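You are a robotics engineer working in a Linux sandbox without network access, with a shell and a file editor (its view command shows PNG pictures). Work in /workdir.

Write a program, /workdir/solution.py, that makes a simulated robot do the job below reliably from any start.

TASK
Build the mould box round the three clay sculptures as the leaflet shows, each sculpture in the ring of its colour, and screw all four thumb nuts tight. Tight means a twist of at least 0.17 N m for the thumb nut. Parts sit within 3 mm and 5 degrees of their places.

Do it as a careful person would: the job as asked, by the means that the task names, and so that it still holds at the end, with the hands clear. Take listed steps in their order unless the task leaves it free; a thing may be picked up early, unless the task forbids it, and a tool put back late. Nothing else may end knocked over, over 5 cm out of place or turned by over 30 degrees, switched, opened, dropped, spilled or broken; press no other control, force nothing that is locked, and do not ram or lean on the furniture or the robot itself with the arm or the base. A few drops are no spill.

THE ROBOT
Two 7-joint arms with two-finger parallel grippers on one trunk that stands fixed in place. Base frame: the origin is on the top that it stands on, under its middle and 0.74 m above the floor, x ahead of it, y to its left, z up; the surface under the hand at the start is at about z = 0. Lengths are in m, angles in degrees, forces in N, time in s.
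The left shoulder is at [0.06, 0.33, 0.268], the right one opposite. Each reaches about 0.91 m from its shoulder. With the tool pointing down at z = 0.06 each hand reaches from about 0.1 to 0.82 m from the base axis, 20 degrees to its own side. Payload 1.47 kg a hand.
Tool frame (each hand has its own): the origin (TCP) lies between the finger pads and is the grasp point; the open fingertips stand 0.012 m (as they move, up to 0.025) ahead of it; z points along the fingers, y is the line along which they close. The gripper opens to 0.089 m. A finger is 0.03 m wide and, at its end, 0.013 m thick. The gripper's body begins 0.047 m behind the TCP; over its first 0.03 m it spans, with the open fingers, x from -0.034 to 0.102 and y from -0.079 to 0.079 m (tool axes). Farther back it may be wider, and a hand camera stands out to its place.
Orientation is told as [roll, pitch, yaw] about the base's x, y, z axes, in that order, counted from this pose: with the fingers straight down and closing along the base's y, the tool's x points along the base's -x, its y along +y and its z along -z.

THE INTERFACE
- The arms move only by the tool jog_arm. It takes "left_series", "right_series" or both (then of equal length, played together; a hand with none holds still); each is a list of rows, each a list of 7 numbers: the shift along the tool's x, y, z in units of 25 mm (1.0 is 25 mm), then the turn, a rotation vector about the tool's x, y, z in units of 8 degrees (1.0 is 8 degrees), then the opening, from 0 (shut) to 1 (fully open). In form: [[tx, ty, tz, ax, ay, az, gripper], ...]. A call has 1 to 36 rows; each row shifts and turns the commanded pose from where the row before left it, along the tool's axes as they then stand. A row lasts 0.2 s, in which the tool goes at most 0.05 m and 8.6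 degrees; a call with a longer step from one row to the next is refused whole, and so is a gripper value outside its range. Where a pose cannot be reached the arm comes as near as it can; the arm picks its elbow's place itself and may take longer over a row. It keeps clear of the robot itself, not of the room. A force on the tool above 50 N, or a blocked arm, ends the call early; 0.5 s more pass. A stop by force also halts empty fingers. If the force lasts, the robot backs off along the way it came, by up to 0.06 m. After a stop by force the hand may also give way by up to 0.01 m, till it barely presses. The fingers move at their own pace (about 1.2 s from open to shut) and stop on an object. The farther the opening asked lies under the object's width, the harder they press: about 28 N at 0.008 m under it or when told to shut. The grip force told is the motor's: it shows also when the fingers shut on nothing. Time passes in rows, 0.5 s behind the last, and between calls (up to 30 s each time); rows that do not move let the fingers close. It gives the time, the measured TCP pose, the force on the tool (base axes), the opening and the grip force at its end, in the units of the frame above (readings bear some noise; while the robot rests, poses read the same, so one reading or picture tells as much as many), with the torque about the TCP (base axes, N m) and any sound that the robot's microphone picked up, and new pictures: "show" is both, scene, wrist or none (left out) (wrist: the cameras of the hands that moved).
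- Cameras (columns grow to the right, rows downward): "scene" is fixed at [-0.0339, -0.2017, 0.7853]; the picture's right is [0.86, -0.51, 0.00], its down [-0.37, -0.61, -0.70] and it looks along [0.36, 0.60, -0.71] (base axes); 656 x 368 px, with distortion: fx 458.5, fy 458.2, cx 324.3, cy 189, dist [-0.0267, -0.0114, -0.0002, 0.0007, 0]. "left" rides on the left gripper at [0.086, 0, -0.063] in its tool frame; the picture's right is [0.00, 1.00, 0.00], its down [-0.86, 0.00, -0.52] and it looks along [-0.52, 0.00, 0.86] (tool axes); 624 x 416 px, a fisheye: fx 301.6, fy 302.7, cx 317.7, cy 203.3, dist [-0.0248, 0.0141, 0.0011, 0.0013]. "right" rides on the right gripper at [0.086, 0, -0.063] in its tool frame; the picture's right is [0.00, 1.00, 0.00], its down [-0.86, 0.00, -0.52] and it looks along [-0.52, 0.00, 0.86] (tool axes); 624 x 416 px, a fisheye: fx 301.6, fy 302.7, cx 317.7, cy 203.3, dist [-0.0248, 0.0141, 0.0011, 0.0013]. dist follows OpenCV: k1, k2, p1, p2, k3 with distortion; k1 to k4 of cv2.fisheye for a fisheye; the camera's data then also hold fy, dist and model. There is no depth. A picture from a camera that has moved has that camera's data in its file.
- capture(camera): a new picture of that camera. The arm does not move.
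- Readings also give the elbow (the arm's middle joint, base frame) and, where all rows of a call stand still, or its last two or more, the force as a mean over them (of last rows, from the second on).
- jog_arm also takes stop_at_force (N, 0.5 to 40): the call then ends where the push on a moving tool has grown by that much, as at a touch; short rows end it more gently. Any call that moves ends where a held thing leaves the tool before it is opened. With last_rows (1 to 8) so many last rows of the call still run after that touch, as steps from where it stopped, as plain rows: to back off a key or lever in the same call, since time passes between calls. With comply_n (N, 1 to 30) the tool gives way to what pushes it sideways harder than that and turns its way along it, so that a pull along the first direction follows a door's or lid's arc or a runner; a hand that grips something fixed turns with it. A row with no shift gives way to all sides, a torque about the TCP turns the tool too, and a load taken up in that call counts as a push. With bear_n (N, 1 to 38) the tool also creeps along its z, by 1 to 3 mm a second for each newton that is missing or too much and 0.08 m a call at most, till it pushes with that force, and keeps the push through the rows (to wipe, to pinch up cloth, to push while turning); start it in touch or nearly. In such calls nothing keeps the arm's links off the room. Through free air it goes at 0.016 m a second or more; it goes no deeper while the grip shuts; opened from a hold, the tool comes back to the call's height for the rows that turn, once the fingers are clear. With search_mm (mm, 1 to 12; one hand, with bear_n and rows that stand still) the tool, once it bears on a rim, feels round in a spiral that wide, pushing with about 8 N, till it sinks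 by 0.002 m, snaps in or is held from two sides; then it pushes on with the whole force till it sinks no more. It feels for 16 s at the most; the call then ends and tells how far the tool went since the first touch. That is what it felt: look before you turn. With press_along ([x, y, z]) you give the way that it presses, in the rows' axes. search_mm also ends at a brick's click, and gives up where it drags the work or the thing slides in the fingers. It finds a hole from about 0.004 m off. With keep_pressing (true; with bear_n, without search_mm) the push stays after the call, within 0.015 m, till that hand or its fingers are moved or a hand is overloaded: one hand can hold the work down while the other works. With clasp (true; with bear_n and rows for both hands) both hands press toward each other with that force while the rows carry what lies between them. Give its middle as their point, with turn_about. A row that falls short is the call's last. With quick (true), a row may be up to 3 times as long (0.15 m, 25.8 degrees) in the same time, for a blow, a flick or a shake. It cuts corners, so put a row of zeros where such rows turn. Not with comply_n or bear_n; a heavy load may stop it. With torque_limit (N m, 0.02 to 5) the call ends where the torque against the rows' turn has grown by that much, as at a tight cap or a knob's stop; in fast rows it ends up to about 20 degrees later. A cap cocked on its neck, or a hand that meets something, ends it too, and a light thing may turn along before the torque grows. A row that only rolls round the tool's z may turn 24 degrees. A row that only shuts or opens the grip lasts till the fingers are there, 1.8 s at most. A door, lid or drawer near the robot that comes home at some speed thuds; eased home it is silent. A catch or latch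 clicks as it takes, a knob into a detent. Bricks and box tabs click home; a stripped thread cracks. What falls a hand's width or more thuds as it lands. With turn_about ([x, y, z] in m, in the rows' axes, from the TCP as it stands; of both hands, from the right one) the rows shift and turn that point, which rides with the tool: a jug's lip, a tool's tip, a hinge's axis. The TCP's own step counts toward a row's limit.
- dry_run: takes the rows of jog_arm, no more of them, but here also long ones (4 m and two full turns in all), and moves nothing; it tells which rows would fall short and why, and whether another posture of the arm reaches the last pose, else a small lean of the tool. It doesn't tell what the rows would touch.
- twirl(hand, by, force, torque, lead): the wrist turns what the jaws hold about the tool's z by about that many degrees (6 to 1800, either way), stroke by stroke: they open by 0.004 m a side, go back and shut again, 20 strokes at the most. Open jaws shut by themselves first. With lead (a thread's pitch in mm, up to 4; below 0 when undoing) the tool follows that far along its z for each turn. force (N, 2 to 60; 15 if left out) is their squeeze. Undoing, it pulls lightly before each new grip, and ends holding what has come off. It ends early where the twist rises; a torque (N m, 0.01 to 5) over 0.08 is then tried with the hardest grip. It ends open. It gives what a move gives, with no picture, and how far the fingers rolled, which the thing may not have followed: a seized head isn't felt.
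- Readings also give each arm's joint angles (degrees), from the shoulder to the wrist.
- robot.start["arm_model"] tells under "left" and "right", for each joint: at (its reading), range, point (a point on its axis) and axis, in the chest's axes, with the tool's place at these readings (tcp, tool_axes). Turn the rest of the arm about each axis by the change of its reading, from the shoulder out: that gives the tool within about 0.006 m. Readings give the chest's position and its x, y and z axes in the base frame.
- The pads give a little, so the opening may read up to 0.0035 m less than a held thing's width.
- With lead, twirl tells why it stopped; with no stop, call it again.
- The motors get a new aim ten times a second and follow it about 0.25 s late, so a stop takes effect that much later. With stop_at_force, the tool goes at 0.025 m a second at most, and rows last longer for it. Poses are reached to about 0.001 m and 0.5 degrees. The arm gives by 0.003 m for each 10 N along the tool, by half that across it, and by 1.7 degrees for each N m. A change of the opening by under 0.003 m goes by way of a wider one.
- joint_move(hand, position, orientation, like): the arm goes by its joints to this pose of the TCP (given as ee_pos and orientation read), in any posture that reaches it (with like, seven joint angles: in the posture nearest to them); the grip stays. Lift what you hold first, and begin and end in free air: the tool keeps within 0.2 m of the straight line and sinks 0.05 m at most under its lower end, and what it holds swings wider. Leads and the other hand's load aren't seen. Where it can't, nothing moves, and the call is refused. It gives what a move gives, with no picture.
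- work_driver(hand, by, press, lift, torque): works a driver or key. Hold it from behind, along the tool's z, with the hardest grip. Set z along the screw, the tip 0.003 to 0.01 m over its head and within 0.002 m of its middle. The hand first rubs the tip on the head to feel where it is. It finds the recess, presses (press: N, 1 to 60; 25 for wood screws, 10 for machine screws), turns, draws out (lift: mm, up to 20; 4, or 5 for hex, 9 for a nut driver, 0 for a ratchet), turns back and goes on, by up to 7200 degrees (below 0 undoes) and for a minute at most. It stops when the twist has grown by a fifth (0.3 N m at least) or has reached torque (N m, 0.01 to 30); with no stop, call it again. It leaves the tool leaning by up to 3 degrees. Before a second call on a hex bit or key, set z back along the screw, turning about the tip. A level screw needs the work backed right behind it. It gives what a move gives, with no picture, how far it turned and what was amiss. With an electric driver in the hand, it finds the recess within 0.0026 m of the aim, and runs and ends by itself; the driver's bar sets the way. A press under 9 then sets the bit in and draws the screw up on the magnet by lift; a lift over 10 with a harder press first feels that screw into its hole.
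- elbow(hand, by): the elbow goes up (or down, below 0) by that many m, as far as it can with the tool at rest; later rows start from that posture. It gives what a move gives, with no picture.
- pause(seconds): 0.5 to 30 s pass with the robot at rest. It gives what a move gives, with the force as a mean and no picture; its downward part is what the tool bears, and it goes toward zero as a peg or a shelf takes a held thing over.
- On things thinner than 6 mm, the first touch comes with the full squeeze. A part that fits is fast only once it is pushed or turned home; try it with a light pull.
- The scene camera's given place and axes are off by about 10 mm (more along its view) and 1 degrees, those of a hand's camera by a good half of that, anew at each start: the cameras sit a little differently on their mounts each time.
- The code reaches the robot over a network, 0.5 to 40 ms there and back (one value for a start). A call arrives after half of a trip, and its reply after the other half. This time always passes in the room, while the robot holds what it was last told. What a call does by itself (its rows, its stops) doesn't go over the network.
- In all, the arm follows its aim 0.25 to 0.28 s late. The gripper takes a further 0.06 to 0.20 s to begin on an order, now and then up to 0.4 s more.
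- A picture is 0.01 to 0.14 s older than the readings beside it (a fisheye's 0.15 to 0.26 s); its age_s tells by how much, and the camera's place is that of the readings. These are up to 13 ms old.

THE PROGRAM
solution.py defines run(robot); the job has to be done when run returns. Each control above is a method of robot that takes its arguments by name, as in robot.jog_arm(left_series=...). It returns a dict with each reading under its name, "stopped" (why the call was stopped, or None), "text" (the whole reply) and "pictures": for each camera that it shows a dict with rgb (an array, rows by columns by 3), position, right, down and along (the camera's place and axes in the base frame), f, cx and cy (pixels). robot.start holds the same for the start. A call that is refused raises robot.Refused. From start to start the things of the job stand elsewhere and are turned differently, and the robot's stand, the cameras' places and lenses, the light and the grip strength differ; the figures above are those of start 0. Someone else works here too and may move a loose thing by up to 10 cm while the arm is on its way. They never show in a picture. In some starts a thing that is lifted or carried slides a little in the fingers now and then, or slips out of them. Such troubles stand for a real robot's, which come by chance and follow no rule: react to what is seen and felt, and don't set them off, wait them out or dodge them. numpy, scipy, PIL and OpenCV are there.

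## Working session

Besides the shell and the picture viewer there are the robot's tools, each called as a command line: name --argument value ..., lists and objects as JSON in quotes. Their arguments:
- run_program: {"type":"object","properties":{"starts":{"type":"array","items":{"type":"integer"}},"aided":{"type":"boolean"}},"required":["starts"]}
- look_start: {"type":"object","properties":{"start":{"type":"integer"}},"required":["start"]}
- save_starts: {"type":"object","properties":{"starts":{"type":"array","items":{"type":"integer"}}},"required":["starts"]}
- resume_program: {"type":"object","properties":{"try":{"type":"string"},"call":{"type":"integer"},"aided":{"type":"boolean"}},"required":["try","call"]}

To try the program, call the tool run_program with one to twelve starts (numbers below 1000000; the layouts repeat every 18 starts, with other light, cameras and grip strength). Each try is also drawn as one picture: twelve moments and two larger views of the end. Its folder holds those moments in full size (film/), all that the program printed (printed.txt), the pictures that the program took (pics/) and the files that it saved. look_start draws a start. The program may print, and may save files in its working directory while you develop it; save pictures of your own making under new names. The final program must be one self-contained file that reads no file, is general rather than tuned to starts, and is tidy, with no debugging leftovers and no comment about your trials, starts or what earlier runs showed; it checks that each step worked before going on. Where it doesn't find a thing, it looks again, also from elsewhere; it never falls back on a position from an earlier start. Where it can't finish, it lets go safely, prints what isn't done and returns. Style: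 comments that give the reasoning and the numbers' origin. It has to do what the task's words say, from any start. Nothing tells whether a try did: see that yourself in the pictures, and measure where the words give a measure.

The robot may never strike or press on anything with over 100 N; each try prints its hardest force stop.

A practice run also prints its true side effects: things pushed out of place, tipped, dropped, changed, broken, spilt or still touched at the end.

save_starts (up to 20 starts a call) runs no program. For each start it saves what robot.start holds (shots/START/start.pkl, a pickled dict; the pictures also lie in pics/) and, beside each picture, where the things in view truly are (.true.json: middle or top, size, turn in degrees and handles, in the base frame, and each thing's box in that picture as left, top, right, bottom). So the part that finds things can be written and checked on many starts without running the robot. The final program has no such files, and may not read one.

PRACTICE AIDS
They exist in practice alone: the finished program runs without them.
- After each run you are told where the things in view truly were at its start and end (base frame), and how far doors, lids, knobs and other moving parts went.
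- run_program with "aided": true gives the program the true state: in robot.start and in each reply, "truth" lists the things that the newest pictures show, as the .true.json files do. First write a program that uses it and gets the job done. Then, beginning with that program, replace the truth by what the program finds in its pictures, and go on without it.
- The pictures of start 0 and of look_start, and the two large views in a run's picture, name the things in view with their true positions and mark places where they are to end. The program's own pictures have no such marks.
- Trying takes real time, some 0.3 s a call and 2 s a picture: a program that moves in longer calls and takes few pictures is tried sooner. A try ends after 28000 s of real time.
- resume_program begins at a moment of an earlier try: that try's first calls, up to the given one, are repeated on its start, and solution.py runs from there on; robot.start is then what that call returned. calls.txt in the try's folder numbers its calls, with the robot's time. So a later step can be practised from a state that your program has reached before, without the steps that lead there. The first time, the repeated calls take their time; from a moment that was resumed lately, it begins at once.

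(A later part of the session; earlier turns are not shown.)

```bash
cd /workdir/dev; cat src/a*; cat src/b*
```

```text
import collections
import contextlib
import functools
import heapq
import itertools
import statistics
import typing

import cv2
import numpy as np
from scipy import fft, ndimage
from scipy.spatial.transform import Rotation

X, Y, Z = np.eye(3)


# ---------------------------------------------------------------- geometry

def turn(vector):
    """Rotation matrix of a rotation vector in degrees."""
    return cv2.Rodrigues(np.radians(np.asarray(vector, float)))[0]


def turn_vector(matrix):
    return Rotation.from_matrix(matrix).as_rotvec(degrees=True)


def pose(place=(0, 0, 0), yaw=0.0, axes=None):
    """4 x 4 pose from a place and either a yaw or a rotation matrix."""
    T = np.eye(4)
    T[:3, :3] = turn(yaw * Z) if axes is None else axes
    T[:3, 3] = place
    return T


def inverse(T):
    return pose(-T[:3, :3].T @ T[:3, 3], axes=T[:3, :3].T)


def apply(T, points):
    return np.asarray(points, float) @ T[:3, :3].T + T[:3, 3]


def shifted(T, by):
    return pose(T[:3, 3] + by, axes=T[:3, :3])


def yaw_of(T):
    return np.degrees(np.arctan2(T[1, 0], T[0, 0]))


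def wrap(angle, period=360):
    return (angle + period / 2) % period - period / 2


def norm(v):
    return np.sqrt(np.einsum("...i,...i", v, v))


def unit(v):
    return v / (norm(v)[..., None] + 1e-12)


def angle_between(a, b):
    return np.degrees(np.arccos(np.clip(unit(a) @ unit(b), -1, 1)))


def tilt_of(T):
    return angle_between(Z, T[:3, 2])


def pointing(axis):
    """The pose whose z is `axis` and whose x is level."""
    x = unit(np.cross(Z, axis) + 1e-6 * X)
    return pose(axes=np.c_[x, np.cross(axis, x), axis])


def directions(n):
    """n directions spread evenly over the sphere, by the golden angle."""
    z, a = np.linspace(1, -1, n), 2.39996 * np.arange(n)
    return np.c_[np.sqrt(1 - z * z) * np.cos(a), np.sqrt(1 - z * z) * np.sin(a), z]


def circle(radius, z, n=24, at=(0, 0)):
    a = np.linspace(0, 2 * np.pi, n, endpoint=False)
    return np.c_[at[0] + radius * np.cos(a), at[1] + radius * np.sin(a), np.full(n, z)]


def lathe(profile, n=24):
    """Points of a round body from its (radius, height) pairs."""
    return np.vstack([circle(r, z, n) for r, z in profile])


def corners(box, inset=(0, 0, 0)):
    """The eight corners of a box given as (low corner, high corner)."""
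    return np.array(list(itertools.product(*zip(np.add(box[0], inset), np.subtract(box[1], inset)))), float)


def along_loop(loop, spacing, shares=None):
    """Points about `spacing` apart on a closed polygon, with its direction at
    each. The sides get them by their lengths, or by the given shares."""
    sides = np.roll(loop, -1, axis=0) - loop
    shares = norm(sides) if shares is None else shares
    ends = np.cumsum(shares)
    n = int(np.clip(norm(sides).sum() / spacing, 24, 240))
    s = (np.arange(n) + 0.5) * ends[-1] / n
    i = np.searchsorted(ends, s)
    return loop[i] + sides[i] * (1 - (ends[i] - s) / shares[i])[:, None], unit(sides[i])


def silhouette(points, eye, spacing):
    """Outline of the convex body round `points` as seen from `eye`: points on
    it, and at each the outward direction square to the line of sight."""
    ahead = unit(points.mean(0) - eye)
    side = unit(np.cross(ahead, [0.31, 0.87, 0.38]))
    rays = points - eye
    flat = np.c_[rays @ side, rays @ np.cross(ahead, side)] / (rays @ ahead)[:, None]
    hull = cv2.convexHull(np.float32(flat * 1000), returnPoints=False).ravel()
    # Short sides get more than their share: the ends of a wall seen edge-on matter most.
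    on, way = along_loop(points[hull], spacing, np.sqrt(norm(np.roll(flat[hull], -1, axis=0) - flat[hull])))
    out = unit(np.cross(way, on - eye))
    return on, out * np.sign(np.sum(out * (on - points.mean(0))))


def crosses(box, start, ends, margin=0.0):
    """Which of the segments from `start` to `ends` pass through the box."""
    way = ends - start
    way = np.where(np.abs(way) < 1e-9, 1e-9, way)
    a = (np.array(box[0]) - margin - start) / way
    b = (np.array(box[1]) + margin - start) / way
    enter, leave = np.minimum(a, b).max(-1), np.maximum(a, b).min(-1)
    return (enter < leave) & (enter < 1) & (leave > 0)


def box_surface(box, spacing=2.5):
    low, high = np.array(box, float)
    lines = [np.linspace(a, b, int((b - a) / spacing) + 2) for a, b in zip(low, high)]
    grid = np.stack(np.meshgrid(*lines), -1).reshape(-1, 3)
    return grid[((grid == low) | (grid == high)).any(1)]


def lathe_surface(profile, spacing=2.5):
    """Points all over a round body, with its two ends closed."""
    line = np.array([(0, profile[0][1]), *profile, (0, profile[-1][1])], float)
    fine = [a + (b - a) * t for a, b in zip(line, line[1:])
            for t in np.linspace(0, 1, int(norm(b - a) / spacing) + 2)]
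    return np.vstack([circle(r, z, int(2 * np.pi * r / spacing) + 4) for r, z in fine])


# ---------------------------------------------------------------- the gripper

FULL_OPENING = 89.0
DOWN = np.diag([-1.0, 1.0, -1.0])      # tool axes at orientation zero
CAMERA_PLACE = np.array([86.0, 0, -63])
CAMERA_AXIS = unit(np.array([-0.52, 0, 0.86]))
# Boxes in the tool frame, measured from the side with the other hand's camera.
HAND_BODY = [((-27, -52, -150), (27, 52, -45)),         # motor housing
             ((-9, -85, -90), (9, 85, -44)),            # knuckles
             ((-58, -18, -120), (-27, 18, -75))]        # box on its back
HAND_CAMERA = ((27, -16, -125), (108, 16, -58))


def fingertip(opening):
    """How far the fingertips stand ahead of the TCP. They swing on 55 mm links,
    from 12 mm when open to 24.3 mm when shut."""
    return np.sqrt(55 ** 2 - (opening / 2 - 9) ** 2) - 30


def finger_boxes(opening, width=None):
    """Fingers and their links; with `width`, all they sweep in closing on it."""
    width = opening if width is None else width
    tip, boxes = fingertip(width), []
    for x, outer, z0, z1 in ((15.5, 14, tip - 50, tip), (14, 33, tip - 78, tip - 46)):
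        boxes.append(((-x, width / 2, z0), (x, opening / 2 + outer, z1)))
        boxes.append(((-x, -opening / 2 - outer, z0), (x, -width / 2, z1)))
    return boxes


@functools.lru_cache(maxsize=None)
def finger_points(opening, width):
    return np.vstack([box_surface(box, 5) for box in finger_boxes(opening, width)])


HAND_CORNERS = np.vstack([corners(box) for box in HAND_BODY + [HAND_CAMERA]])
HAND_POINTS = np.vstack([box_surface(box, 11) for box in HAND_BODY + [HAND_CAMERA]]
                        + [lathe_surface([(48, -290), (48, -150)], 16)])


# ---------------------------------------------------------------- the kit
# Sizes are the kit's own, measured with the calibrated hand camera. Each part's
# origin is the middle of its underside.

PLATE_TOP = 14.0
ROD_TOP = 114.0
ROD_RADIUS = 2.5
# Each rod with the turn that points its post's two grooves along the walls.
RODS = {(-78, -52): 0, (78, -52): 90, (78, 52): 180, (-78, 52): -90}
POST_TOP = PLATE_TOP + 80
FRAME_TOP = POST_TOP + 8
PEG_HEIGHT = 10.0
# Ring colour: its middle (where the peg is) and its radius.
RINGS = {"red": ((-38, 2), 23.35), "orange": ((16, -20), 15.33), "brown": ((42, 22), 15.33)}
RING_HEIGHT = 14.2
FUNNEL_HOLE, PIN_HOLE = (52, -26), (-52, 26)
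STEM = 20.0                # funnel and pin reach this far below the frame's top
THREAD = 4.5               # height above the frame at which a nut meets the thread
PITCH = 0.8                # M5
SLOT = 15.0                # depth of the rack's slots


class Grasp(typing.NamedTuple):
    tool: np.ndarray           # the hand's pose in the part's frame
    width: float
    opening: float             # the gap that the fingers come with
    cost: float = 0
    dip: float = 0             # how far they may go on, though they brush what the part lies on
    slant: np.ndarray = None   # from `tool` to where they close, if that is to turn the part

    @property
    def entry(self):
        return self.tool if self.slant is None else self.tool @ self.slant


def pinches(middles, axes, width, reaches, play, cost=0.0, dip=0.0):
    """Grasps that close along `axes` on a part `width` thick at `middles`, from
    every side, with the fingertips going `reaches` past that point. The first
    reach is the firmest; `play` is the gap left beside each finger."""
    grasps = []
    for middle, y, (rank, reach), angle in itertools.product(
            middles, axes, enumerate(reaches), np.arange(0, 360, 7.5)):
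        z = turn(angle * y) @ (X if abs(y[2]) > 0.5 else -Z)
        tool = pose(middle + (reach - fingertip(width)) * z, axes=np.c_[np.cross(y, z), y, z])
        grasps.append(Grasp(tool, width, min(width + 2 * play, FULL_OPENING), cost + rank, dip))
    return grasps


def round_pinches(height, width, reaches, play=8, cost=0.0):
    return pinches([(0, 0, height)], circle(1, 0, 24), width, reaches, play, cost)


def side_grip(middle, y, z, width):
    """A grasp that comes along z and closes along y, for the level right hand."""
    tool = pose(middle + (12 - fingertip(width)) * z, axes=np.c_[np.cross(y, z), y, z])
    return Grasp(tool, width, width + 20)


def half_turn(axis, height):
    """The pose that turns a part over about a level axis at this height."""
    return pose((0, 0, 2 * height), axes=turn(180 * unit(axis)))


def edge(points, way, eye):
    """Points of an edge running along `way`, and the direction across it."""
    return points, unit(np.cross(way, points - eye))


def rim(at, radius, z, eye, n):
    return edge(circle(radius, z, n, at), np.cross(Z, circle(1, 0, n)), eye)


class Kind:
    """A sort of thing. `body` is the convex hull of what shows in its colour,
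    a little inset for bevelled edges; `surface` is all of it, and `blocks` are
    boxes that hide what lies behind it."""

    same = [np.eye(4)]         # turns that leave it just as it was
    alike = [np.eye(4)]        # turns that leave only its outline as it was
    period = 360               # turn about its own z after which the outline repeats
    tilts = {}
    side_grip, flop = None, 90     # how the right hand takes it, and the roll that rights it when fallen

    def __init__(self, name, colour, body, surface, grasps=(), blocks=None):
        self.name, self.colour, self.body, self.surface = name, colour, body, surface
        self.grasps = grasps
        self.blocks = blocks or [(surface.min(0), surface.max(0))]
        self.middle = (body.min(0) + body.max(0)) / 2
        self.size = norm(np.ptp(surface, axis=0))

    def grasps_at(self, T):
        """The grasps for a part that stands or lies at T."""
        return self.grasps

    def rough_grasps_at(self, T):
        """Further ones, good only for moving it aside."""
        return []

    def outline(self, eye, spacing):
        return silhouette(self.body, eye, spacing)

    def features(self, eye, spacing):
        """What a picture from `eye` should show, as (cue, points, across)."""
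        return [(self.colour, *self.outline(eye, spacing))]


class RoundKind(Kind):
    """`profile` is the main part, as (radius, height); it shows the kind's colour
    between the heights `coloured`. `foot` and `stalk` are narrower parts at its ends.
    `tilts` has each tilt at which it comes to rest on a flat, and from how much
    further over it settles back there."""

    same = [pose(yaw=yaw) for yaw in range(0, 360, 15)]
    period = 0

    def __init__(self, name, colour, profile, grasps, tilts, coloured=(-1, 99), foot=(), stalk=(), bore=0):
        self.shape = np.array([*foot, *profile, *stalk])
        super().__init__(name, colour, lathe(profile), lathe_surface(self.shape), grasps)
        self.tilts, self.coloured, self.bore = tilts, coloured, bore
        self.ends = [(cue, lathe(end)) for cue, end in (("step", foot), ("stalk", stalk)) if end]

    def rough_grasps_at(self, T):
        """Pinches from any side. Those with a corner of the pads let the hand
        lean further over a low part."""
        points, grasps = apply(T, self.surface), []
        middle = points.mean(0)
        depth = np.clip(middle[2] - points[:, 2].min() - 3, 3, 10)
        for y in circle(1, 0, 48):
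            along = (points - middle) @ y
            centre = middle + (along.min() + along.max()) / 2 * y
            grasps += pinches([centre], [y], round(np.ptp(along)), [depth, 2], 5, 3)
        return [grasp._replace(tool=inverse(T) @ grasp.tool @ pose(x * X), cost=grasp.cost + abs(x) / 2)
                for grasp in grasps for x in (0, -9, 9)]

    def features(self, eye, spacing):
        on, out = self.outline(eye, spacing)
        plain = (on[:, 2] < self.coloured[0]) | (on[:, 2] > self.coloured[1])
        found = [(self.colour, on[~plain], out[~plain]), ("step", on[plain], out[plain])]
        # The stalk's colour blurs away when it is under four pixels (1.3 spacings) wide.
        found += [(cue, *silhouette(end, eye, spacing)) for cue, end in self.ends if cue != "stalk" or spacing < 3.8]
        for z, side in zip(self.shape[[0, -1], 1], (-1, 1)):
            if self.bore and side * unit(eye - z * Z)[2] > 0.5:
                found.append(("step", *rim((0, 0), self.bore, z, eye, 12)))
        shown = [self.shows(points, eye) for _, points, _ in found]
        return [(cue, points[these], out[these]) for (cue, points, out), these in zip(found, shown)]

    def shows(self, points, eye):
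        """Which of its own points the part does not hide."""
        rays = points[:, None] + unit(eye - points)[:, None] * np.arange(2, self.size, 2)[:, None]
        radius = np.interp(rays[..., 2], self.shape[:, 1], self.shape[:, 0], 0, 0)
        return (norm(rays[..., :2]) > radius - 0.5).all(1)


class PostKind(Kind):
    """A post has a groove, 5.4 wide and 5 deep, in its +x and its +y face."""

    same = [np.eye(4), half_turn(X + Y, 40)]
    alike = [pose(yaw=yaw) for yaw in (0, 90, 180, 270)]
    period = 90
    side_grip = side_grip((0, 0, 9), Y, X, 22)

    def __init__(self):
        box, axes = ((-11, -11, 0), (11, 11, 80)), [X, Y, -X, -Y]
        grasps = (pinches([(0, 0, 64)], axes, 22, [14, 8, 3], 7)
                  + pinches([(0, 0, z) for z in (48, 32, 16)], axes, 22, [8, 3], 7, 3))
        super().__init__("corner post", "dark", corners(box, (0.2, 0.2, 0.35)), box_surface(box), grasps)

    def features(self, eye, spacing):
        found = super().features(eye, spacing)
        ends = [z for z, faces in ((0, eye[2] < -20), (80, eye[2] > 100)) if faces]
        for out, side in ((X, Y), (Y, X)):
            lips = [11 * out + s * side for s in (-2.7, 2.7)]
            if unit(eye - self.middle - 11 * out) @ out > 0.35:
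                points = np.array([lip + z * Z for lip in lips for z in range(8, 80, 8)])
                found.append(("step", *edge(points, Z, eye)))
            for z in ends:
                flanks = np.array([lip - depth * out + z * Z for lip in lips for depth in (1.5, 2.5, 3.5)])
                floor = np.array([6 * out + s * side + z * Z for s in (-1.5, 0, 1.5)])
                found += [("step", *edge(flanks, out, eye)), ("step", *edge(floor, side, eye))]
        return found


class WallKind(Kind):
    """Walls are pinched by their faces; one that lies flat, across its edges."""

    same = [np.eye(4), pose(yaw=180), half_turn(X, 40), half_turn(Y, 40)]
    period = 180

    def __init__(self, name, colour, length):
        box, faces, end = ((-length / 2, -2.5, 0), (length / 2, 2.5, 80)), [Y, -Y], length / 2 - 14
        grasps = pinches([(0, 0, 70)], faces, 5, [12], 8)
        grasps += pinches([(x, 0, z) for x in (-24, 24) for z in (70, 10)] + [(0, 0, 10)], faces, 5, [12], 8, 3)
        grasps += pinches([(x, 0, z) for x in (-end, end) for z in (66, 14)], faces, 5, [10], 8, 6)
        # On the rack's top, a wall stands out only 15 mm above those in the slots.
        grasps += pinches([(x, 0, 75) for x in (-24, 0, 24)], faces, 5, [5], 8, 7)
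        # The rounded fingertips ride up over an edge unless they have all of its 5 mm.
        grasps += pinches([(x, 0, 40) for x in (-end, 0, end)], [Z, -Z], 80, [-0.5], 8, 8, dip=3.3)
        super().__init__(name, colour, corners(box, (0.6, 0.08, 0.2)), box_surface(box), grasps)
        self.side_grip = side_grip((10 - length / 2, 0, 40), Y, X, 5)
        # All that it may fill in the rack, where it tips by 4 degrees when leant on.
        self.sway = Kind(name, colour, *[box_surface(np.add(box, [(-3, -7, 0), (3, 7, 3)]))] * 2)

    def grasps_at(self, T):
        """There is seldom room to lean the hand as far as a leaning wall, so
        that is also pinched with the pads more upright, and righted by them."""
        lean = 90 - min(angle_between(T[:3, 1], Z), angle_between(T[:3, 1], -Z))
        if not 10 < lean < 75:
            return self.grasps
        up, pivot = T[:3, 1] * np.sign(T[2, 1]), (fingertip(5) - 11) * Z
        grasps = list(self.grasps)
        for grasp, angle in itertools.product(self.grasps, (min(lean, 50), lean / 2)):
            axes = T[:3, :3] @ grasp.tool[:3, :3]
            if grasp.width == 5 and axes[2, 2] < 0:
                # The hand keeps to the open side; the finger behind the wall clears its top by 4 mm.
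                spin, slope = turn(angle * unit(np.cross(Z, up)) @ axes), np.tan(np.radians(angle))
                aside = (1 + 4 * slope) * np.sign(up @ axes[:, 1]) * Y
                grasps.append(grasp._replace(opening=15 + 28 * slope, cost=grasp.cost + angle / 8,
                                             slant=pose(pivot + spin @ (aside - pivot), axes=spin)))
        return grasps


class FrameKind(Kind):
    """The clamp frame also shows the edges of its window and of its holes."""

    alike = [np.eye(4), pose(yaw=180)]
    period = 180
    side_grip, flop = side_grip((0, -52, 4), Z, Y, 8), 180
    WINDOW = np.array([(-66, -40), (-66, 14), (-40, 14), (-40, 40),
                       (66, 40), (66, -14), (38, -14), (38, -40)], float)
    HOLES = {FUNNEL_HOLE: 6.0, PIN_HOLE: 3.5, **{rod: 3.3 for rod in RODS}}

    def __init__(self):
        bars = [((-90, -64, 0), (90, -40, 8)), ((-90, 40, 0), (90, 64, 8)),
                ((-90, -40, 0), (-66, 40, 8)), ((66, -40, 0), (90, 40, 8)),
                ((-66, 14, 0), (-40, 40, 8)), ((38, -40, 0), (66, -14, 8))]
        grasps = pinches([(0, 52, 4), (0, -52, 4)], [Y, -Y], 24, [6, 2], 9)
        grasps += pinches([(78, 13, 4), (-78, -13, 4)], [X, -X], 24, [6, 2], 9, 5)
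        super().__init__("clamp frame", "pink", corners(((-90, -64, 0), (90, 64, 8))),
                         np.vstack([box_surface(bar) for bar in bars]), grasps, bars)

    def outline(self, eye, spacing):
        outer, outer_out = silhouette(self.body, eye, spacing)
        on, way = along_loop(np.c_[self.WINDOW, np.zeros(8)], spacing)
        out = np.cross(way, Z)
        # A window side that faces the eye ends at its far edge, others at the near one.
        on[:, 2] = 8 * ((np.sum(out * (eye - on), axis=1) > 0) != (eye[2] > 4))
        return np.vstack([outer, on]), np.vstack([outer_out, out])

    def features(self, eye, spacing):
        return super().features(eye, spacing) + [
            ("step", *rim(at, radius, 8 * (eye[2] > 4), eye, 8 if at in RODS else 32))
            for at, radius in self.HOLES.items()]


class BaseKind(Kind):
    """The base shows its plate's upper edge, the rods and the rings."""

    alike = [np.eye(4), pose(yaw=180)]
    period = 180
    EDGE = np.array([(-1, -1, 0), (1, -1, 0), (1, 1, 0), (-1, 1, 0)]) * (103, 76.85, 0)

    def __init__(self):
        plate = ((-103, -77, 0), (103, 77, PLATE_TOP))
        rods = [((x - 2.5, y - 2.5, PLATE_TOP), (x + 2.5, y + 2.5, ROD_TOP)) for x, y in RODS]
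        pegs = [((x - 3, y - 3, PLATE_TOP), (x + 3, y + 3, PLATE_TOP + PEG_HEIGHT))
                for (x, y), _ in RINGS.values()]
        super().__init__("base", "steel", corners(plate),
                         np.vstack([box_surface(box) for box in [plate] + rods + pegs]), blocks=[plate])

    def outline(self, eye, spacing):
        on, way = along_loop(self.EDGE, spacing)
        out = np.cross(way, Z)
        # The edge is chamfered, so it shows lower on the sides that face away.
        on[:, 2] = PLATE_TOP - np.where(np.sum(out * (eye - on), axis=1) > 0, 0.25, 1.2)
        return on, out

    def features(self, eye, spacing):
        on, out = self.outline(eye, spacing)
        rods = np.array([(x, y, z) for x, y in RODS for z in np.arange(ROD_TOP - 2, 25, -4)])
        return ([("step", *edge(on, np.cross(Z, out), eye)), ("rod", *edge(rods, Z, eye))]
                + [("ring", *rim(at, radius, RING_HEIGHT, eye, 32)) for at, radius in RINGS.values()])


class StandKind(Kind):
    """A wooden stand. It is found by the parts that it `holds`, as (kind, pose),
    and followed by the far edges of its first box."""

    def __init__(self, name, boxes, holds):
        surface = np.vstack([box_surface(box) for box in boxes])
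        super().__init__(name, None, surface, surface, blocks=boxes)
        self.holds = holds

    def features(self, eye, spacing):
        top = corners(self.blocks[0])[[1, 5, 7, 3]]
        on, way = along_loop(top, spacing)
        far = np.sum(np.cross(way, Z) * (eye - on), axis=1) < 0
        return [("step", *edge(on[far], way[far], eye))]


BASE, FRAME, POST = BaseKind(), FrameKind(), PostKind()
SHORT_WALL = WallKind("short wall", "amber", 91)
LONG_WALL = WallKind("long wall", "blue", 143)
ACORN = RoundKind("acorn", "tan",
                  [(10.5, 0.5), (13.2, 4.5), (13.8, 11), (13.1, 17), (12.4, 22), (10.5, 27), (8.4, 31.2),
                   (4.4, 35), (0.5, 37.7)], round_pinches(12, 27.5, [9, 6, 3]), {0: 15, 97: 30}, coloured=(15, 99))
PUMPKIN = RoundKind("pumpkin", "orange",
                    [(9.5, 0.4), (13.4, 4), (15.9, 8), (16.7, 14), (15.1, 20), (11.4, 24), (8, 25.2)],
                    round_pinches(14, 33.5, [10, 7, 4]), {0: 24, 90: 15, 136: 0}, stalk=[(2.6, 26.2), (2.5, 33)])
COTTAGE = RoundKind("cottage", "red", [(26.1, 31.4), (25.7, 36), (24.1, 42), (19, 48), (9, 55)],
                    round_pinches(33, 51, [13, 8]), {0: 24, 80: 20, 180: 0}, foot=[(20, 0), (20.5, 8), (19, 20), (16, 31)])
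NUT = RoundKind("thumb nut", "yellow", [(11.8, 4.7), (12, 6), (12, 12.6), (11.5, 14)],
                round_pinches(9.5, 24.5, [7.5, 4.5, 2], 7) + round_pinches(6.5, 24.5, [2.5], 7, 4),
                {0: 30, 42: 15, 90: 15, 180: 0}, foot=[(6.5, 0), (6.5, 4.6)], bore=2.4)
FUNNEL = RoundKind("funnel", "yellow", [(7.9, 18.8), (13, 31), (17.8, 41.2), (18.2, 48), (18.4, 54.1)],
                   round_pinches(50, 39, [11, 6]) + round_pinches(5, 10.6, [4], 8, 6),
                   {76: 30, 180: 0}, foot=[(5.3, 0), (5.3, 18.7)])
PIN = RoundKind("depth pin", "green", [(6.8, 20), (7.7, 21.5), (7.8, 36), (6.2, 38.1)],
                round_pinches(29, 16, [8, 4, 1]), {90: 30, 180: 0}, coloured=(0, 37), foot=[(2, 0), (2.9, 1.2), (2.9, 19.9)])

TRAY = StandKind("tray", [((-100, -90, 0), (100, 90, 8)), ((-50, -80, 8), (-20, -50, 30)), ((32, -78, 8), (58, -52, 30))],
                 [(POST, pose((x, 65, 8))) for x in (-78, -26, 26, 78)]
                 + [(NUT, pose((x, 2, 8))) for x in (-84, -27, 30, 87)]
                 + [(FUNNEL, pose((-34.5, -64.5, 12))), (PIN, pose((45.5, -64.5, 12)))])
RACK = StandKind("rack", [((-84.8, -78.2, 0), (84.8, 78.2, 20))],
                 [(kind, pose((0, y, 5))) for kind, y in
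                  ((SHORT_WALL, -63), (SHORT_WALL, -21), (LONG_WALL, 21), (LONG_WALL, 63))])
TRESTLE = StandKind("trestle", [((-34, -66, 0), (-22, 66, 14)), ((22, -66, 0), (34, 66, 14))],
                    [(FRAME, pose((0, 0, 14)))])
# The robot's own: one under each shoulder and one under the scene camera.
COLUMN = Kind("column", None, *[lathe_surface([(72, 340)], 1.5)] * 2, blocks=[((-60, -60, 0), (60, 60, 340))])
```

```bash
cd /workdir/dev; cat src/c*
```

```text
# ---------------------------------------------------------------- pictures

def ramp(value, low, high):
    return np.clip((value - low) / (high - low), 0, 1)


# How much a pixel is of each colour, from a = log(R/G), b = log(B/G) and
# v = log(R), all relative to the table top. The limits lie midway between each
# part and what it may be seen against (table 0, 0; wood 0.16, -0.25).
COLOURS = {
    "steel": lambda a, b, v: ramp(b - a, 0.035, 0.085) * ramp(b - a, 0.3, 0.2) * ramp(v, -1.1, -0.8),
    "pink": lambda a, b, v: ramp(a, 0.2, 0.42) * ramp(b, 0.1, 0.24),
    "red": lambda a, b, v: ramp(a, 0.3, 0.6) * ramp(b, -0.4, -0.2) * ramp(b, 0.25, 0.1),
    "orange": lambda a, b, v: ramp(a, 0.3, 0.46) * ramp(b, -0.2, -0.4),
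    "tan": lambda a, b, v: (ramp(a, 0.1, 0.2) * ramp(a, 0.46, 0.36)
                            * ramp(b, -0.22, -0.38) * ramp(b, -0.95, -0.7)),
    "amber": lambda a, b, v: ramp(a, 0.19, 0.32) * ramp(b, 0.1, 0.0) * ramp(b + a, -0.5, -0.25),
    "blue": lambda a, b, v: ramp(b - a, 0.17, 0.33) * ramp(b, 0.08, 0.18) * ramp(a, 0.0, -0.08),
    "green": lambda a, b, v: ramp(a, -0.2, -0.5) * ramp(b, -0.1, -0.3),
    "stalk": lambda a, b, v: ramp(a, 0.1, -0.12) * ramp(b, -0.08, -0.25),
    "yellow": lambda a, b, v: ramp(b, -0.5, -0.85) * ramp(a + 0.1 * b, 0.42, 0.3) * ramp(a, -0.1, 0.05),
    "dark": lambda a, b, v: ramp(v, -0.6, -1.0) * ramp(b - a, -0.3, -0.12) * ramp(b - a, 0.5, 0.3),
    "bare": lambda a, b, v: ramp(np.hypot(a, b), 0.11, 0.07) * ramp(v, -0.6, -0.4),
}


class View:
    """One picture of a hand camera, with the hand as it stood."""

    def __init__(self, picture, mount, tool, opening):
        self.rgb = picture["rgb"].astype(np.float32)
        u, _, vt = np.linalg.svd(np.array([picture[k] for k in ("right", "down", "along")]).T)
        self.given = pose(np.array(picture["position"]) * 1000, axes=u @ vt)
        self.focal = np.array([picture["f"], picture["fy"]])
        self.centre = np.array([picture["cx"], picture["cy"]])
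        self.lens = np.array(picture["dist"])
        self.tool, self.opening = tool, opening
        self.remount(mount)
        self.maps = {}

    def remount(self, mount):
        """Applies the correction for how the camera really sits on the hand."""
        self.camera = self.given @ mount
        self.eye = self.camera[:3, 3]

    def project(self, points):
        q = (points - self.eye) @ self.camera[:3, :3]
        r = np.hypot(q[..., 0], q[..., 1]) + 1e-9
        t = np.arctan2(r, q[..., 2])
        t2, k = t * t, self.lens
        bent = t * (1 + t2 * (k[0] + t2 * (k[1] + t2 * (k[2] + t2 * k[3]))))
        return q[..., :2] * (bent / r)[..., None] * self.focal + self.centre

    def pixel_size(self, point):
        return norm(point - self.eye) / self.focal[0]

    @staticmethod
    def sample(image, uv):
        """Image values at any array of pixel places; 0 outside the picture."""
        flat = uv.reshape(-1, 2).astype(np.float32)
        padded = np.zeros((len(flat) // 1024 + 1, 1024, 2), np.float32)
        padded.reshape(-1, 2)[:len(flat)] = flat
        values = cv2.remap(image, padded, None, cv2.INTER_LINEAR)
        return values.reshape(-1, *image.shape[2:])[:len(flat)].reshape(uv.shape[:-1] + image.shape[2:])

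    def cover(self, mask, points, grow):
        """Blanks in `mask` what the convex body round the points covers."""
        hull = cv2.convexHull(np.int32(np.round(self.project(points))))
        cv2.fillConvexPoly(mask, hull, 0)
        cv2.polylines(mask, [hull], True, 0, 2 * grow + 1)

    def open(self):
        """1 where the picture shows the room, 0 at its rim and on the fingers."""
        mask = np.zeros(self.rgb.shape[:2], np.float32)
        # The fisheye's black corners begin 330 px from the middle.
        cv2.circle(mask, np.int32(self.centre).tolist(), 315, 1, -1)
        mask[:4] = mask[-4:] = mask[:, :4] = mask[:, -4:] = 0
        for box in finger_boxes(self.opening):
            self.cover(mask, apply(self.tool, box_surface(box, 10)), 2)
        return mask

    def clear(self, points, hiders=()):
        """Which points are in plain sight and not behind a (kind, pose) hider."""
        free = self.sample(self.open, self.project(points)) > 0.99
        # Stop 3 mm short, so that a thing is not hidden by what it rests on.
        ends = points + 3 * unit(self.eye - points)
        for kind, where in hiders:
            back = inverse(where)
            eye, own = apply(back, self.eye), apply(back, ends)
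            for box in kind.blocks:
                free &= ~crosses(box, eye, own, 1.0)
        return free

    def chroma(self):
        """a, b and v of COLOURS. The table's colour is the commonest pale one
        where the table must be; it lies near (0.02, -0.1) in every light."""
        logs = np.log(cv2.GaussianBlur(self.rgb, (0, 0), 0.6) + 1)
        spots = np.mgrid[0:520:8, -700:800:8, 0:1].reshape(3, -1).T.astype(float)
        seen = self.sample(logs, self.project(spots[self.clear(spots)]))
        tint = seen[:, ::2] - seen[:, 1:2]
        pale = (norm(tint - (0.02, -0.1)) < 0.17) & (seen[:, 1] > np.log(70))
        white, level = np.array([0.02, -0.1]), np.log(140)
        if pale.sum() > 30:
            tint, levels = tint[pale], seen[pale, 1]
            trial = tint[::len(tint) // 200 + 1]
            white = trial[(norm(trial[:, None] - tint) < 0.025).sum(1).argmax()]
            near = norm(tint - white) < 0.03
            white, level = tint[near].mean(0), np.median(levels[near])
        red, green, blue = np.moveaxis(logs, -1, 0)
        return red - green - white[0], blue - green - white[1], red - level - white[0]

    def colour(self, name):
        if name not in self.maps:
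            self.maps[name] = COLOURS[name](*self.chroma).astype(np.float32)
        return self.maps[name]

    def measure(self, cue, points, outward, reach):
        """Looks up to `reach` px to both sides of each point for its cue.
        Returns where it is, the direction looked along, and whether found."""
        uv = self.project(points)
        across = unit(self.project(points + 0.2 * outward) - uv)
        s = np.arange(-reach - 8, reach + 8.01, 0.5)
        line = uv[:, None] + s[:, None] * across[:, None]
        rgb = self.sample(self.rgb, line)
        rows, near = np.arange(len(uv)), np.abs(s) <= reach
        slope = np.gradient(rgb, axis=1)
        if cue == "ring":
            # A thin line that is darker than the steel in blue.
            blue = rgb[..., 2]
            beside = np.minimum(np.roll(blue, 7, 1), np.roll(blue, -7, 1))
            fine = 1 - blue / (beside + 1)
            score, least = fine, 0.1
        elif cue == "rod":
            # Two steps one rod's width apart, of whatever shade.
            half = (ROD_RADIUS / self.pixel_size(points) * 2)[:, None]
            index = np.arange(len(s), dtype=np.float32)
            steps = norm(slope).astype(np.float32)
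            sides = [self.sample(steps, np.stack(np.broadcast_arrays(index + h, rows[:, None]), -1))
                     for h in (-half, half)]
            score = fine = np.sqrt(sides[0] * sides[1])
            least = 2.0
        elif cue == "step":
            score = fine = norm(slope)
            least = 2.0
        else:
            share = self.sample(self.colour(cue), line)
            score = sum(np.roll(share, k, 1) - np.roll(share, -k, 1) for k in range(2, 6)) / 4
            least = 0.35
        best = np.argmax(np.where(near, score * (1 - 0.3 * np.abs(s) / reach), -9), axis=1)
        if cue in COLOURS:
            # The colour's limit is biased by blur; the steepest change is not.
            change = unit(rgb[rows, best + 5] - rgb[rows, best - 5])
            fine = np.sum(slope * change[:, None], axis=-1)
        fine = np.where(np.abs(s - s[best, None]) <= 2, fine, 0)
        weight = np.maximum(fine - 0.55 * fine.max(1, keepdims=True), 0) + 1e-9 * (s == s[best, None])
        offset = (weight * s).sum(1) / weight.sum(1)
        return uv + offset[:, None] * across, across, score[rows, best] > least


# ---------------------------------------------------------------- finding things
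# A group is a list of (kind, pose within the group) that moves as one.

# Spreads (mm along, degrees about the base's axes) that a fit may use.
ON_TABLE = (20, 20, 0, 0, 0, 20)
ANYHOW = (20, 20, 20, 20, 20, 20)

# `support` is the share of the visible points that agree with the pose.
Fit = collections.namedtuple("Fit", "pose support points")


def alone(kind):
    return [(kind, np.eye(4))]


def nudged(T, change, axes, pivot):
    """T shifted by change[:3] and turned by change[3:] about `pivot`, both in `axes`."""
    spin = turn(axes @ change[3:])
    return pose(pivot + axes @ change[:3] + spin @ (T[:3, 3] - pivot), axes=spin @ T[:3, :3])


class Sighting:
    """Where one picture shows the features of a group that is about at T."""

    def __init__(self, view, group, T, hiders, reach):
        placed = [(kind, T @ offset) for kind, offset in group]
        own, seen, across, by_colour = [np.zeros((0, 3))], [np.zeros((0, 2))], [np.zeros((0, 2))], []
        self.view, self.visible, self.coloured = view, 0, 0
        # Close up, the parts' own roughness (0.55 mm) is more than a pixel.
        self.grain = max(1, 0.55 / view.pixel_size(apply(T, group[0][0].middle)))
        for i, (kind, where) in enumerate(placed):
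            features = kind.features(apply(inverse(where), view.eye), 3 * view.pixel_size(where[:3, 3]))
            features = [feature for feature in features if len(feature[1])]
            if not features:
                continue
            cues = np.concatenate([[cue] * len(points) for cue, points, _ in features])
            points = apply(where, np.vstack([feature[1] for feature in features]))
            outward = np.vstack([feature[2] for feature in features]) @ where[:3, :3].T
            clear = view.clear(points, [*hiders, *placed[:i], *placed[i + 1:]])
            self.visible += clear.sum()
            for cue in np.unique(cues[clear]):
                these = clear & (cues == cue)
                uv, way, found = view.measure(cue, points[these], outward[these], reach * self.grain)
                own.append(apply(inverse(T), points[these][found]))
                seen.append(uv[found])
                across.append(way[found])
                by_colour += [cue in COLOURS] * found.sum()
                self.coloured += (cue in COLOURS) * these.sum()
        self.own, self.seen, self.across = map(np.concatenate, (own, seen, across))
        self.by_colour = np.array(by_colour, bool)
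        # The points of one thing share a bias of about 0.3 grains, so they count for 12 at most.
        self.weights = np.full(len(self.own), min(1, 12 * len(group) / (len(self.own) + 1e-9)))

    def misses(self, T):
        """How many grains each feature would be off with the group at T."""
        return np.sum((self.view.project(apply(T, self.own)) - self.seen) * self.across, axis=1) / self.grain


def robust_solve(misses, weights, x, spread, scale):
    """Gauss-Newton from x with Cauchy weights and a Gaussian prior round zero."""
    x, spread = np.array(x, float), np.array(spread, float)
    free = np.flatnonzero(spread)
    prior = 1 / spread[free] ** 2
    for _ in range(6 if len(free) else 0):
        r = misses(x)
        J = np.array([(misses(x + 0.01 * np.eye(len(x))[i]) - r) / 0.01 for i in free]).T
        w = weights / (1 + (r / scale) ** 2)
        x[free] -= np.linalg.solve(J.T @ (J * w[:, None]) + np.diag(prior), J.T @ (w * r) + prior * x[free])
    return x


def fit(views, group, T, hiders=(), spread=ON_TABLE, reaches=(6, 3, 2), about=None, change=(0,) * 6):
    """Moves the pose T until the group's features lie on what the pictures
    show. `about` is the frame in which the spreads hold, `change` a first guess."""
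    about = pose(apply(T, group[0][0].middle)) if about is None else about
    moved = functools.partial(nudged, T, axes=about[:3, :3], pivot=about[:3, 3])
    for reach in reaches:
        sightings = [Sighting(view, group, moved(np.array(change)), hiders, reach) for view in views]
        visible = sum(s.visible for s in sightings)
        if sum(len(s.own) for s in sightings) < 12:
            return Fit(T, 0.0, visible)

        def misses(change):
            return np.concatenate([s.misses(moved(change)) for s in sightings])

        change = robust_solve(misses, np.concatenate([s.weights for s in sightings]), change, spread, reach / 4)
    agree = [np.abs(s.misses(moved(change))) < 1.2 for s in sightings]
    # A wrong pose can look right from one side, so most pictures have to agree;
    # and there are steps of brightness everywhere, so the colours have to agree too.
    shares = [these.sum() / s.visible for these, s in zip(agree, sightings) if s.visible >= 20]
    coloured = sum(these[s.by_colour].sum() + 1 for these, s in zip(agree, sightings))
    support = min(sum(these.sum() for these in agree) / visible, statistics.median_low(shares or [1]),
                  coloured / sum(s.coloured + 1 for s in sightings) + 0.15)
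    return Fit(moved(change), support, visible)


def best_of(fits, doubt=lambda T: 0):
    """The best supported fit; one seen at only a few points counts for less."""
    return max(fits, key=lambda f: f.support * f.points / (f.points + 20) - doubt(f.pose),
               default=Fit(np.eye(4), 0.0, 0))


def calibrate(views, T):
    """Finds how the camera really sits on the hand, together with the base's
    pose, from pictures taken with the hand turned different ways."""
    def mount(x):
        return pose(x[:3], axes=turn(x[3:6]))

    def base(x):
        return nudged(T, np.r_[x[6:8], 0, 0, 0, x[8]], np.eye(3), T[:3, 3])

    def misses(x):
        for view in views:
            view.remount(mount(x))
        return np.concatenate([s.misses(base(x)) for s in sightings])

    # At first each picture is off in its own way, so each gets its own fit.
    group = alone(BASE)
    firsts = [fit([view], group, T, spread=(10, 10, 10, 1, 1, 3), reaches=(16, 10, 6, 3)) for view in views]
    sightings = [Sighting(view, group, first.pose, (), 2) for view, first in zip(views, firsts) if first.support > 0.5]
    if len(sightings) < 3:
        return np.eye(4), Fit(T, 0.0, 0)
    x = np.zeros(9)
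    for scale in (8, 1, 0.5):
        x = robust_solve(misses, 0.1, x, (8, 8, 8, 1, 1, 1, 20, 20, 10), scale)
        misses(x)
        sightings = [Sighting(view, group, base(x), (), 3) for view in views]
    return mount(x), fit(views, group, base(x), reaches=(2,))


class Table:
    """The pictures laid over a grid of the table, at any height."""

    CELL = 3.0
    SPOTS = np.moveaxis(np.mgrid[-105:645:CELL, -450:900:CELL, 0:1], 0, -1)[:, :, 0]

    def __init__(self, views):
        self.views = views

    def layer(self, colour, z, masks=None):
        """How much of the colour the pictures agree on at each spot. Only what
        really is at this height falls on the same spot in all of them."""
        total, count = 0, 0
        for view, mask in zip(self.views, masks or [view.open for view in self.views]):
            uv = view.project(self.SPOTS + z * Z)
            seen = view.sample(mask, uv)
            total, count = total + seen * view.sample(view.colour(colour), uv), count + seen
        return np.float32(total / np.maximum(count, min(2, len(self.views))))

    def search(self, group, most=4):
        """Upright poses at which each member's outline from above has its
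        colour inside and not outside, best first."""
        members = [(kind, offset) for kind, offset in group if kind.colour]
        marks = collections.defaultdict(list)
        for kind, offset in members:
            on, out = kind.outline(1e5 * Z, 3)
            key = kind.colour, round(np.median(apply(offset, on)[:, 2]))
            for gap, weight in ((-2.5, 1), (6, -0.8)):
                marks[key].append(np.c_[apply(offset, on + gap * out), np.full(len(on), weight / len(on))])
        layers = [(np.vstack(parts), fft.rfft2(self.layer(*key))) for key, parts in marks.items()]
        shape = self.SPOTS.shape[:2]
        best, best_yaw = np.zeros(shape), np.zeros(shape)
        for yaw in range(0, (group[0][0].period or 1) if len(group) == 1 else 360, 3):
            spectrum = 0
            for points, layer in layers:
                stencil = np.zeros(shape, np.float32)
                cells = np.round(apply(pose(yaw=yaw), points[:, :3])[:, :2] / self.CELL).astype(int)
                np.add.at(stencil, tuple(-cells.T), points[:, 3] / len(members))
                spectrum = spectrum + layer * fft.rfft2(stencil)
            score = fft.irfft2(spectrum, shape)
            best_yaw[score > best] = yaw
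            best = np.maximum(best, score)
        poses = []
        while len(poses) < most and best.max() > 0.15:
            cell = np.unravel_index(best.argmax(), shape)
            poses.append(pose(self.SPOTS[cell], best_yaw[cell]))
            best[norm(self.SPOTS - self.SPOTS[cell]) < 20] = 0
        return poses

    def lumps(self, kind, known):
        """Middles of the lumps of this kind's colour, at any height, that none
        of the `known` (kind, pose) accounts for."""
        masks = [view.open.copy() for view in self.views]
        for (view, mask), (other, where) in itertools.product(zip(self.views, masks), known):
            if other.colour == kind.colour:
                view.cover(mask, apply(where, other.surface[::9]), 2)
        heights = np.arange(2, 130, 4)
        solid = np.array([self.layer(kind.colour, z, masks) for z in heights]) > 0.45
        # Pictures in which something else is in the way have no say.
        level, row, column = np.nonzero(solid)
        points = self.SPOTS[row, column] + heights[level, None] * Z
        total, count = np.zeros(len(points)), np.zeros(len(points))
        for view, mask in zip(self.views, masks):
            uv = view.project(points)
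            seen = view.clear(points, known) * view.sample(mask, uv)
            total, count = total + seen * view.sample(view.colour(kind.colour), uv), count + seen
        solid[level, row, column] = total > 0.75 * np.maximum(count, 2)
        labels = ndimage.label(solid, np.ones((3, 3, 3)))[0][level, row, column]
        sizes = np.bincount(labels, minlength=1)
        return [points[labels == i].mean(0) for i in np.flatnonzero(sizes >= kind.size / 3) if i]


def outline_score(views, kind, T):
    """How well the outline has the kind's colour inside and another outside."""
    scores = []
    for view in views:
        on, out = kind.outline(apply(inverse(T), view.eye), kind.size / 10)
        inner, outer = (view.project(apply(T, on + gap * out)) for gap in (-2, 2 + kind.size / 30))
        colour = view.colour(kind.colour)
        match = view.sample(colour, inner) * (1 - 0.8 * view.sample(colour, outer))
        scores.append(match[view.sample(view.open, inner) > 0.99])
    scores = np.concatenate(scores)
    return scores.sum() / (len(scores) + 10)


def fits_anyhow(views, kind, middle, floor, known):
    """Likely poses of a part that lies anyhow round `middle`, on something about
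    `floor` high. Every attitude is tried, and the likeliest are fitted."""
    near = sorted(views, key=lambda view: -view.clear(middle + circle(15, 0), known).sum() / norm(view.eye - middle))

    def placed(T):
        """A trial in this attitude, and the same set down on the floor."""
        T = shifted(T, middle - apply(T, kind.middle))
        return T, shifted(T, (floor - apply(T, kind.surface[::5])[:, 2].min()) * Z)

    def likeliest(trials, count, spread):
        trials = sorted(trials, key=lambda T: -outline_score(near[:3], kind, T))[:count]
        fits = [fit(near[:4], alone(kind), T, known, spread, (12, 8, 5, 3)) for T in trials]
        return sorted(fits, key=lambda f: -f.support)

    trials = []
    for axis, yaw in itertools.product([*directions(60), *circle(1, 0, 18)], range(0, kind.period or 1, 15)):
        T, resting = placed(pointing(axis) @ pose(yaw=yaw))
        trials += [T, resting] if abs(resting[2, 3] - T[2, 3]) < 20 else [T]
    turns = [A @ B for A in kind.alike for B in (np.eye(4), half_turn(X, kind.middle[2]))]
    fits = [fit(views, alone(kind), f.pose @ A, known, ANYHOW, (4, 3, 2))
            for f in likeliest(trials, 16, ANYHOW)[:3] for A in turns]
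    for tilt in kind.tilts:
        yaws = range(0, 360 if tilt % 180 else 1, 20)
        best = likeliest([placed(pose(yaw=yaw) @ pose(axes=turn(tilt * X)))[1] for yaw in yaws], 18, ON_TABLE)[0]
        fits.append(fit(views, alone(kind), best.pose, known, ON_TABLE, (4, 3, 2)))
    return fits


def fit_held(view, kind, T, hiders):
    """Fits a part in the fingers that was at T. Between the pads it can only
    swing, or slide down; it is taken to have done so if that fits clearly better."""
    y = view.tool[:3, 1]
    x = unit(np.cross(y, Z))
    pads = pose(apply(view.tool, (fingertip(view.opening) - 9) * Z), axes=np.c_[x, y, np.cross(x, y)])
    group, loose = alone(kind), (1, 0.3, 8, 0.5, 10, 0.5)
    firm = fit([view], group, T, hiders, (0.7, 0.3, 0.7, 0.3, 0.3, 0.3), (4, 3, 2), pads)
    rough = [fit([view], group, T, hiders, loose, (8, 5), pads, (0, 0, -drop, 0, swing, 0))
             for drop in (0, 6, 14, 22) for swing in (0, -7, 7, -16, 16, -26, 26)]
    likely = rough[:1] + sorted(rough, key=lambda f: -f.support)[:3]
    slid = [fit([view], group, f.pose, hiders, loose, (3, 2), pads) for f in likely]

    def doubt(P):
        moved = norm(apply(P, kind.body) - apply(firm.pose, kind.body)).max()
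        return min(moved, 1) * 0.04 + min(moved, 25) * 0.003

    return best_of([firm, *slid], doubt)
```

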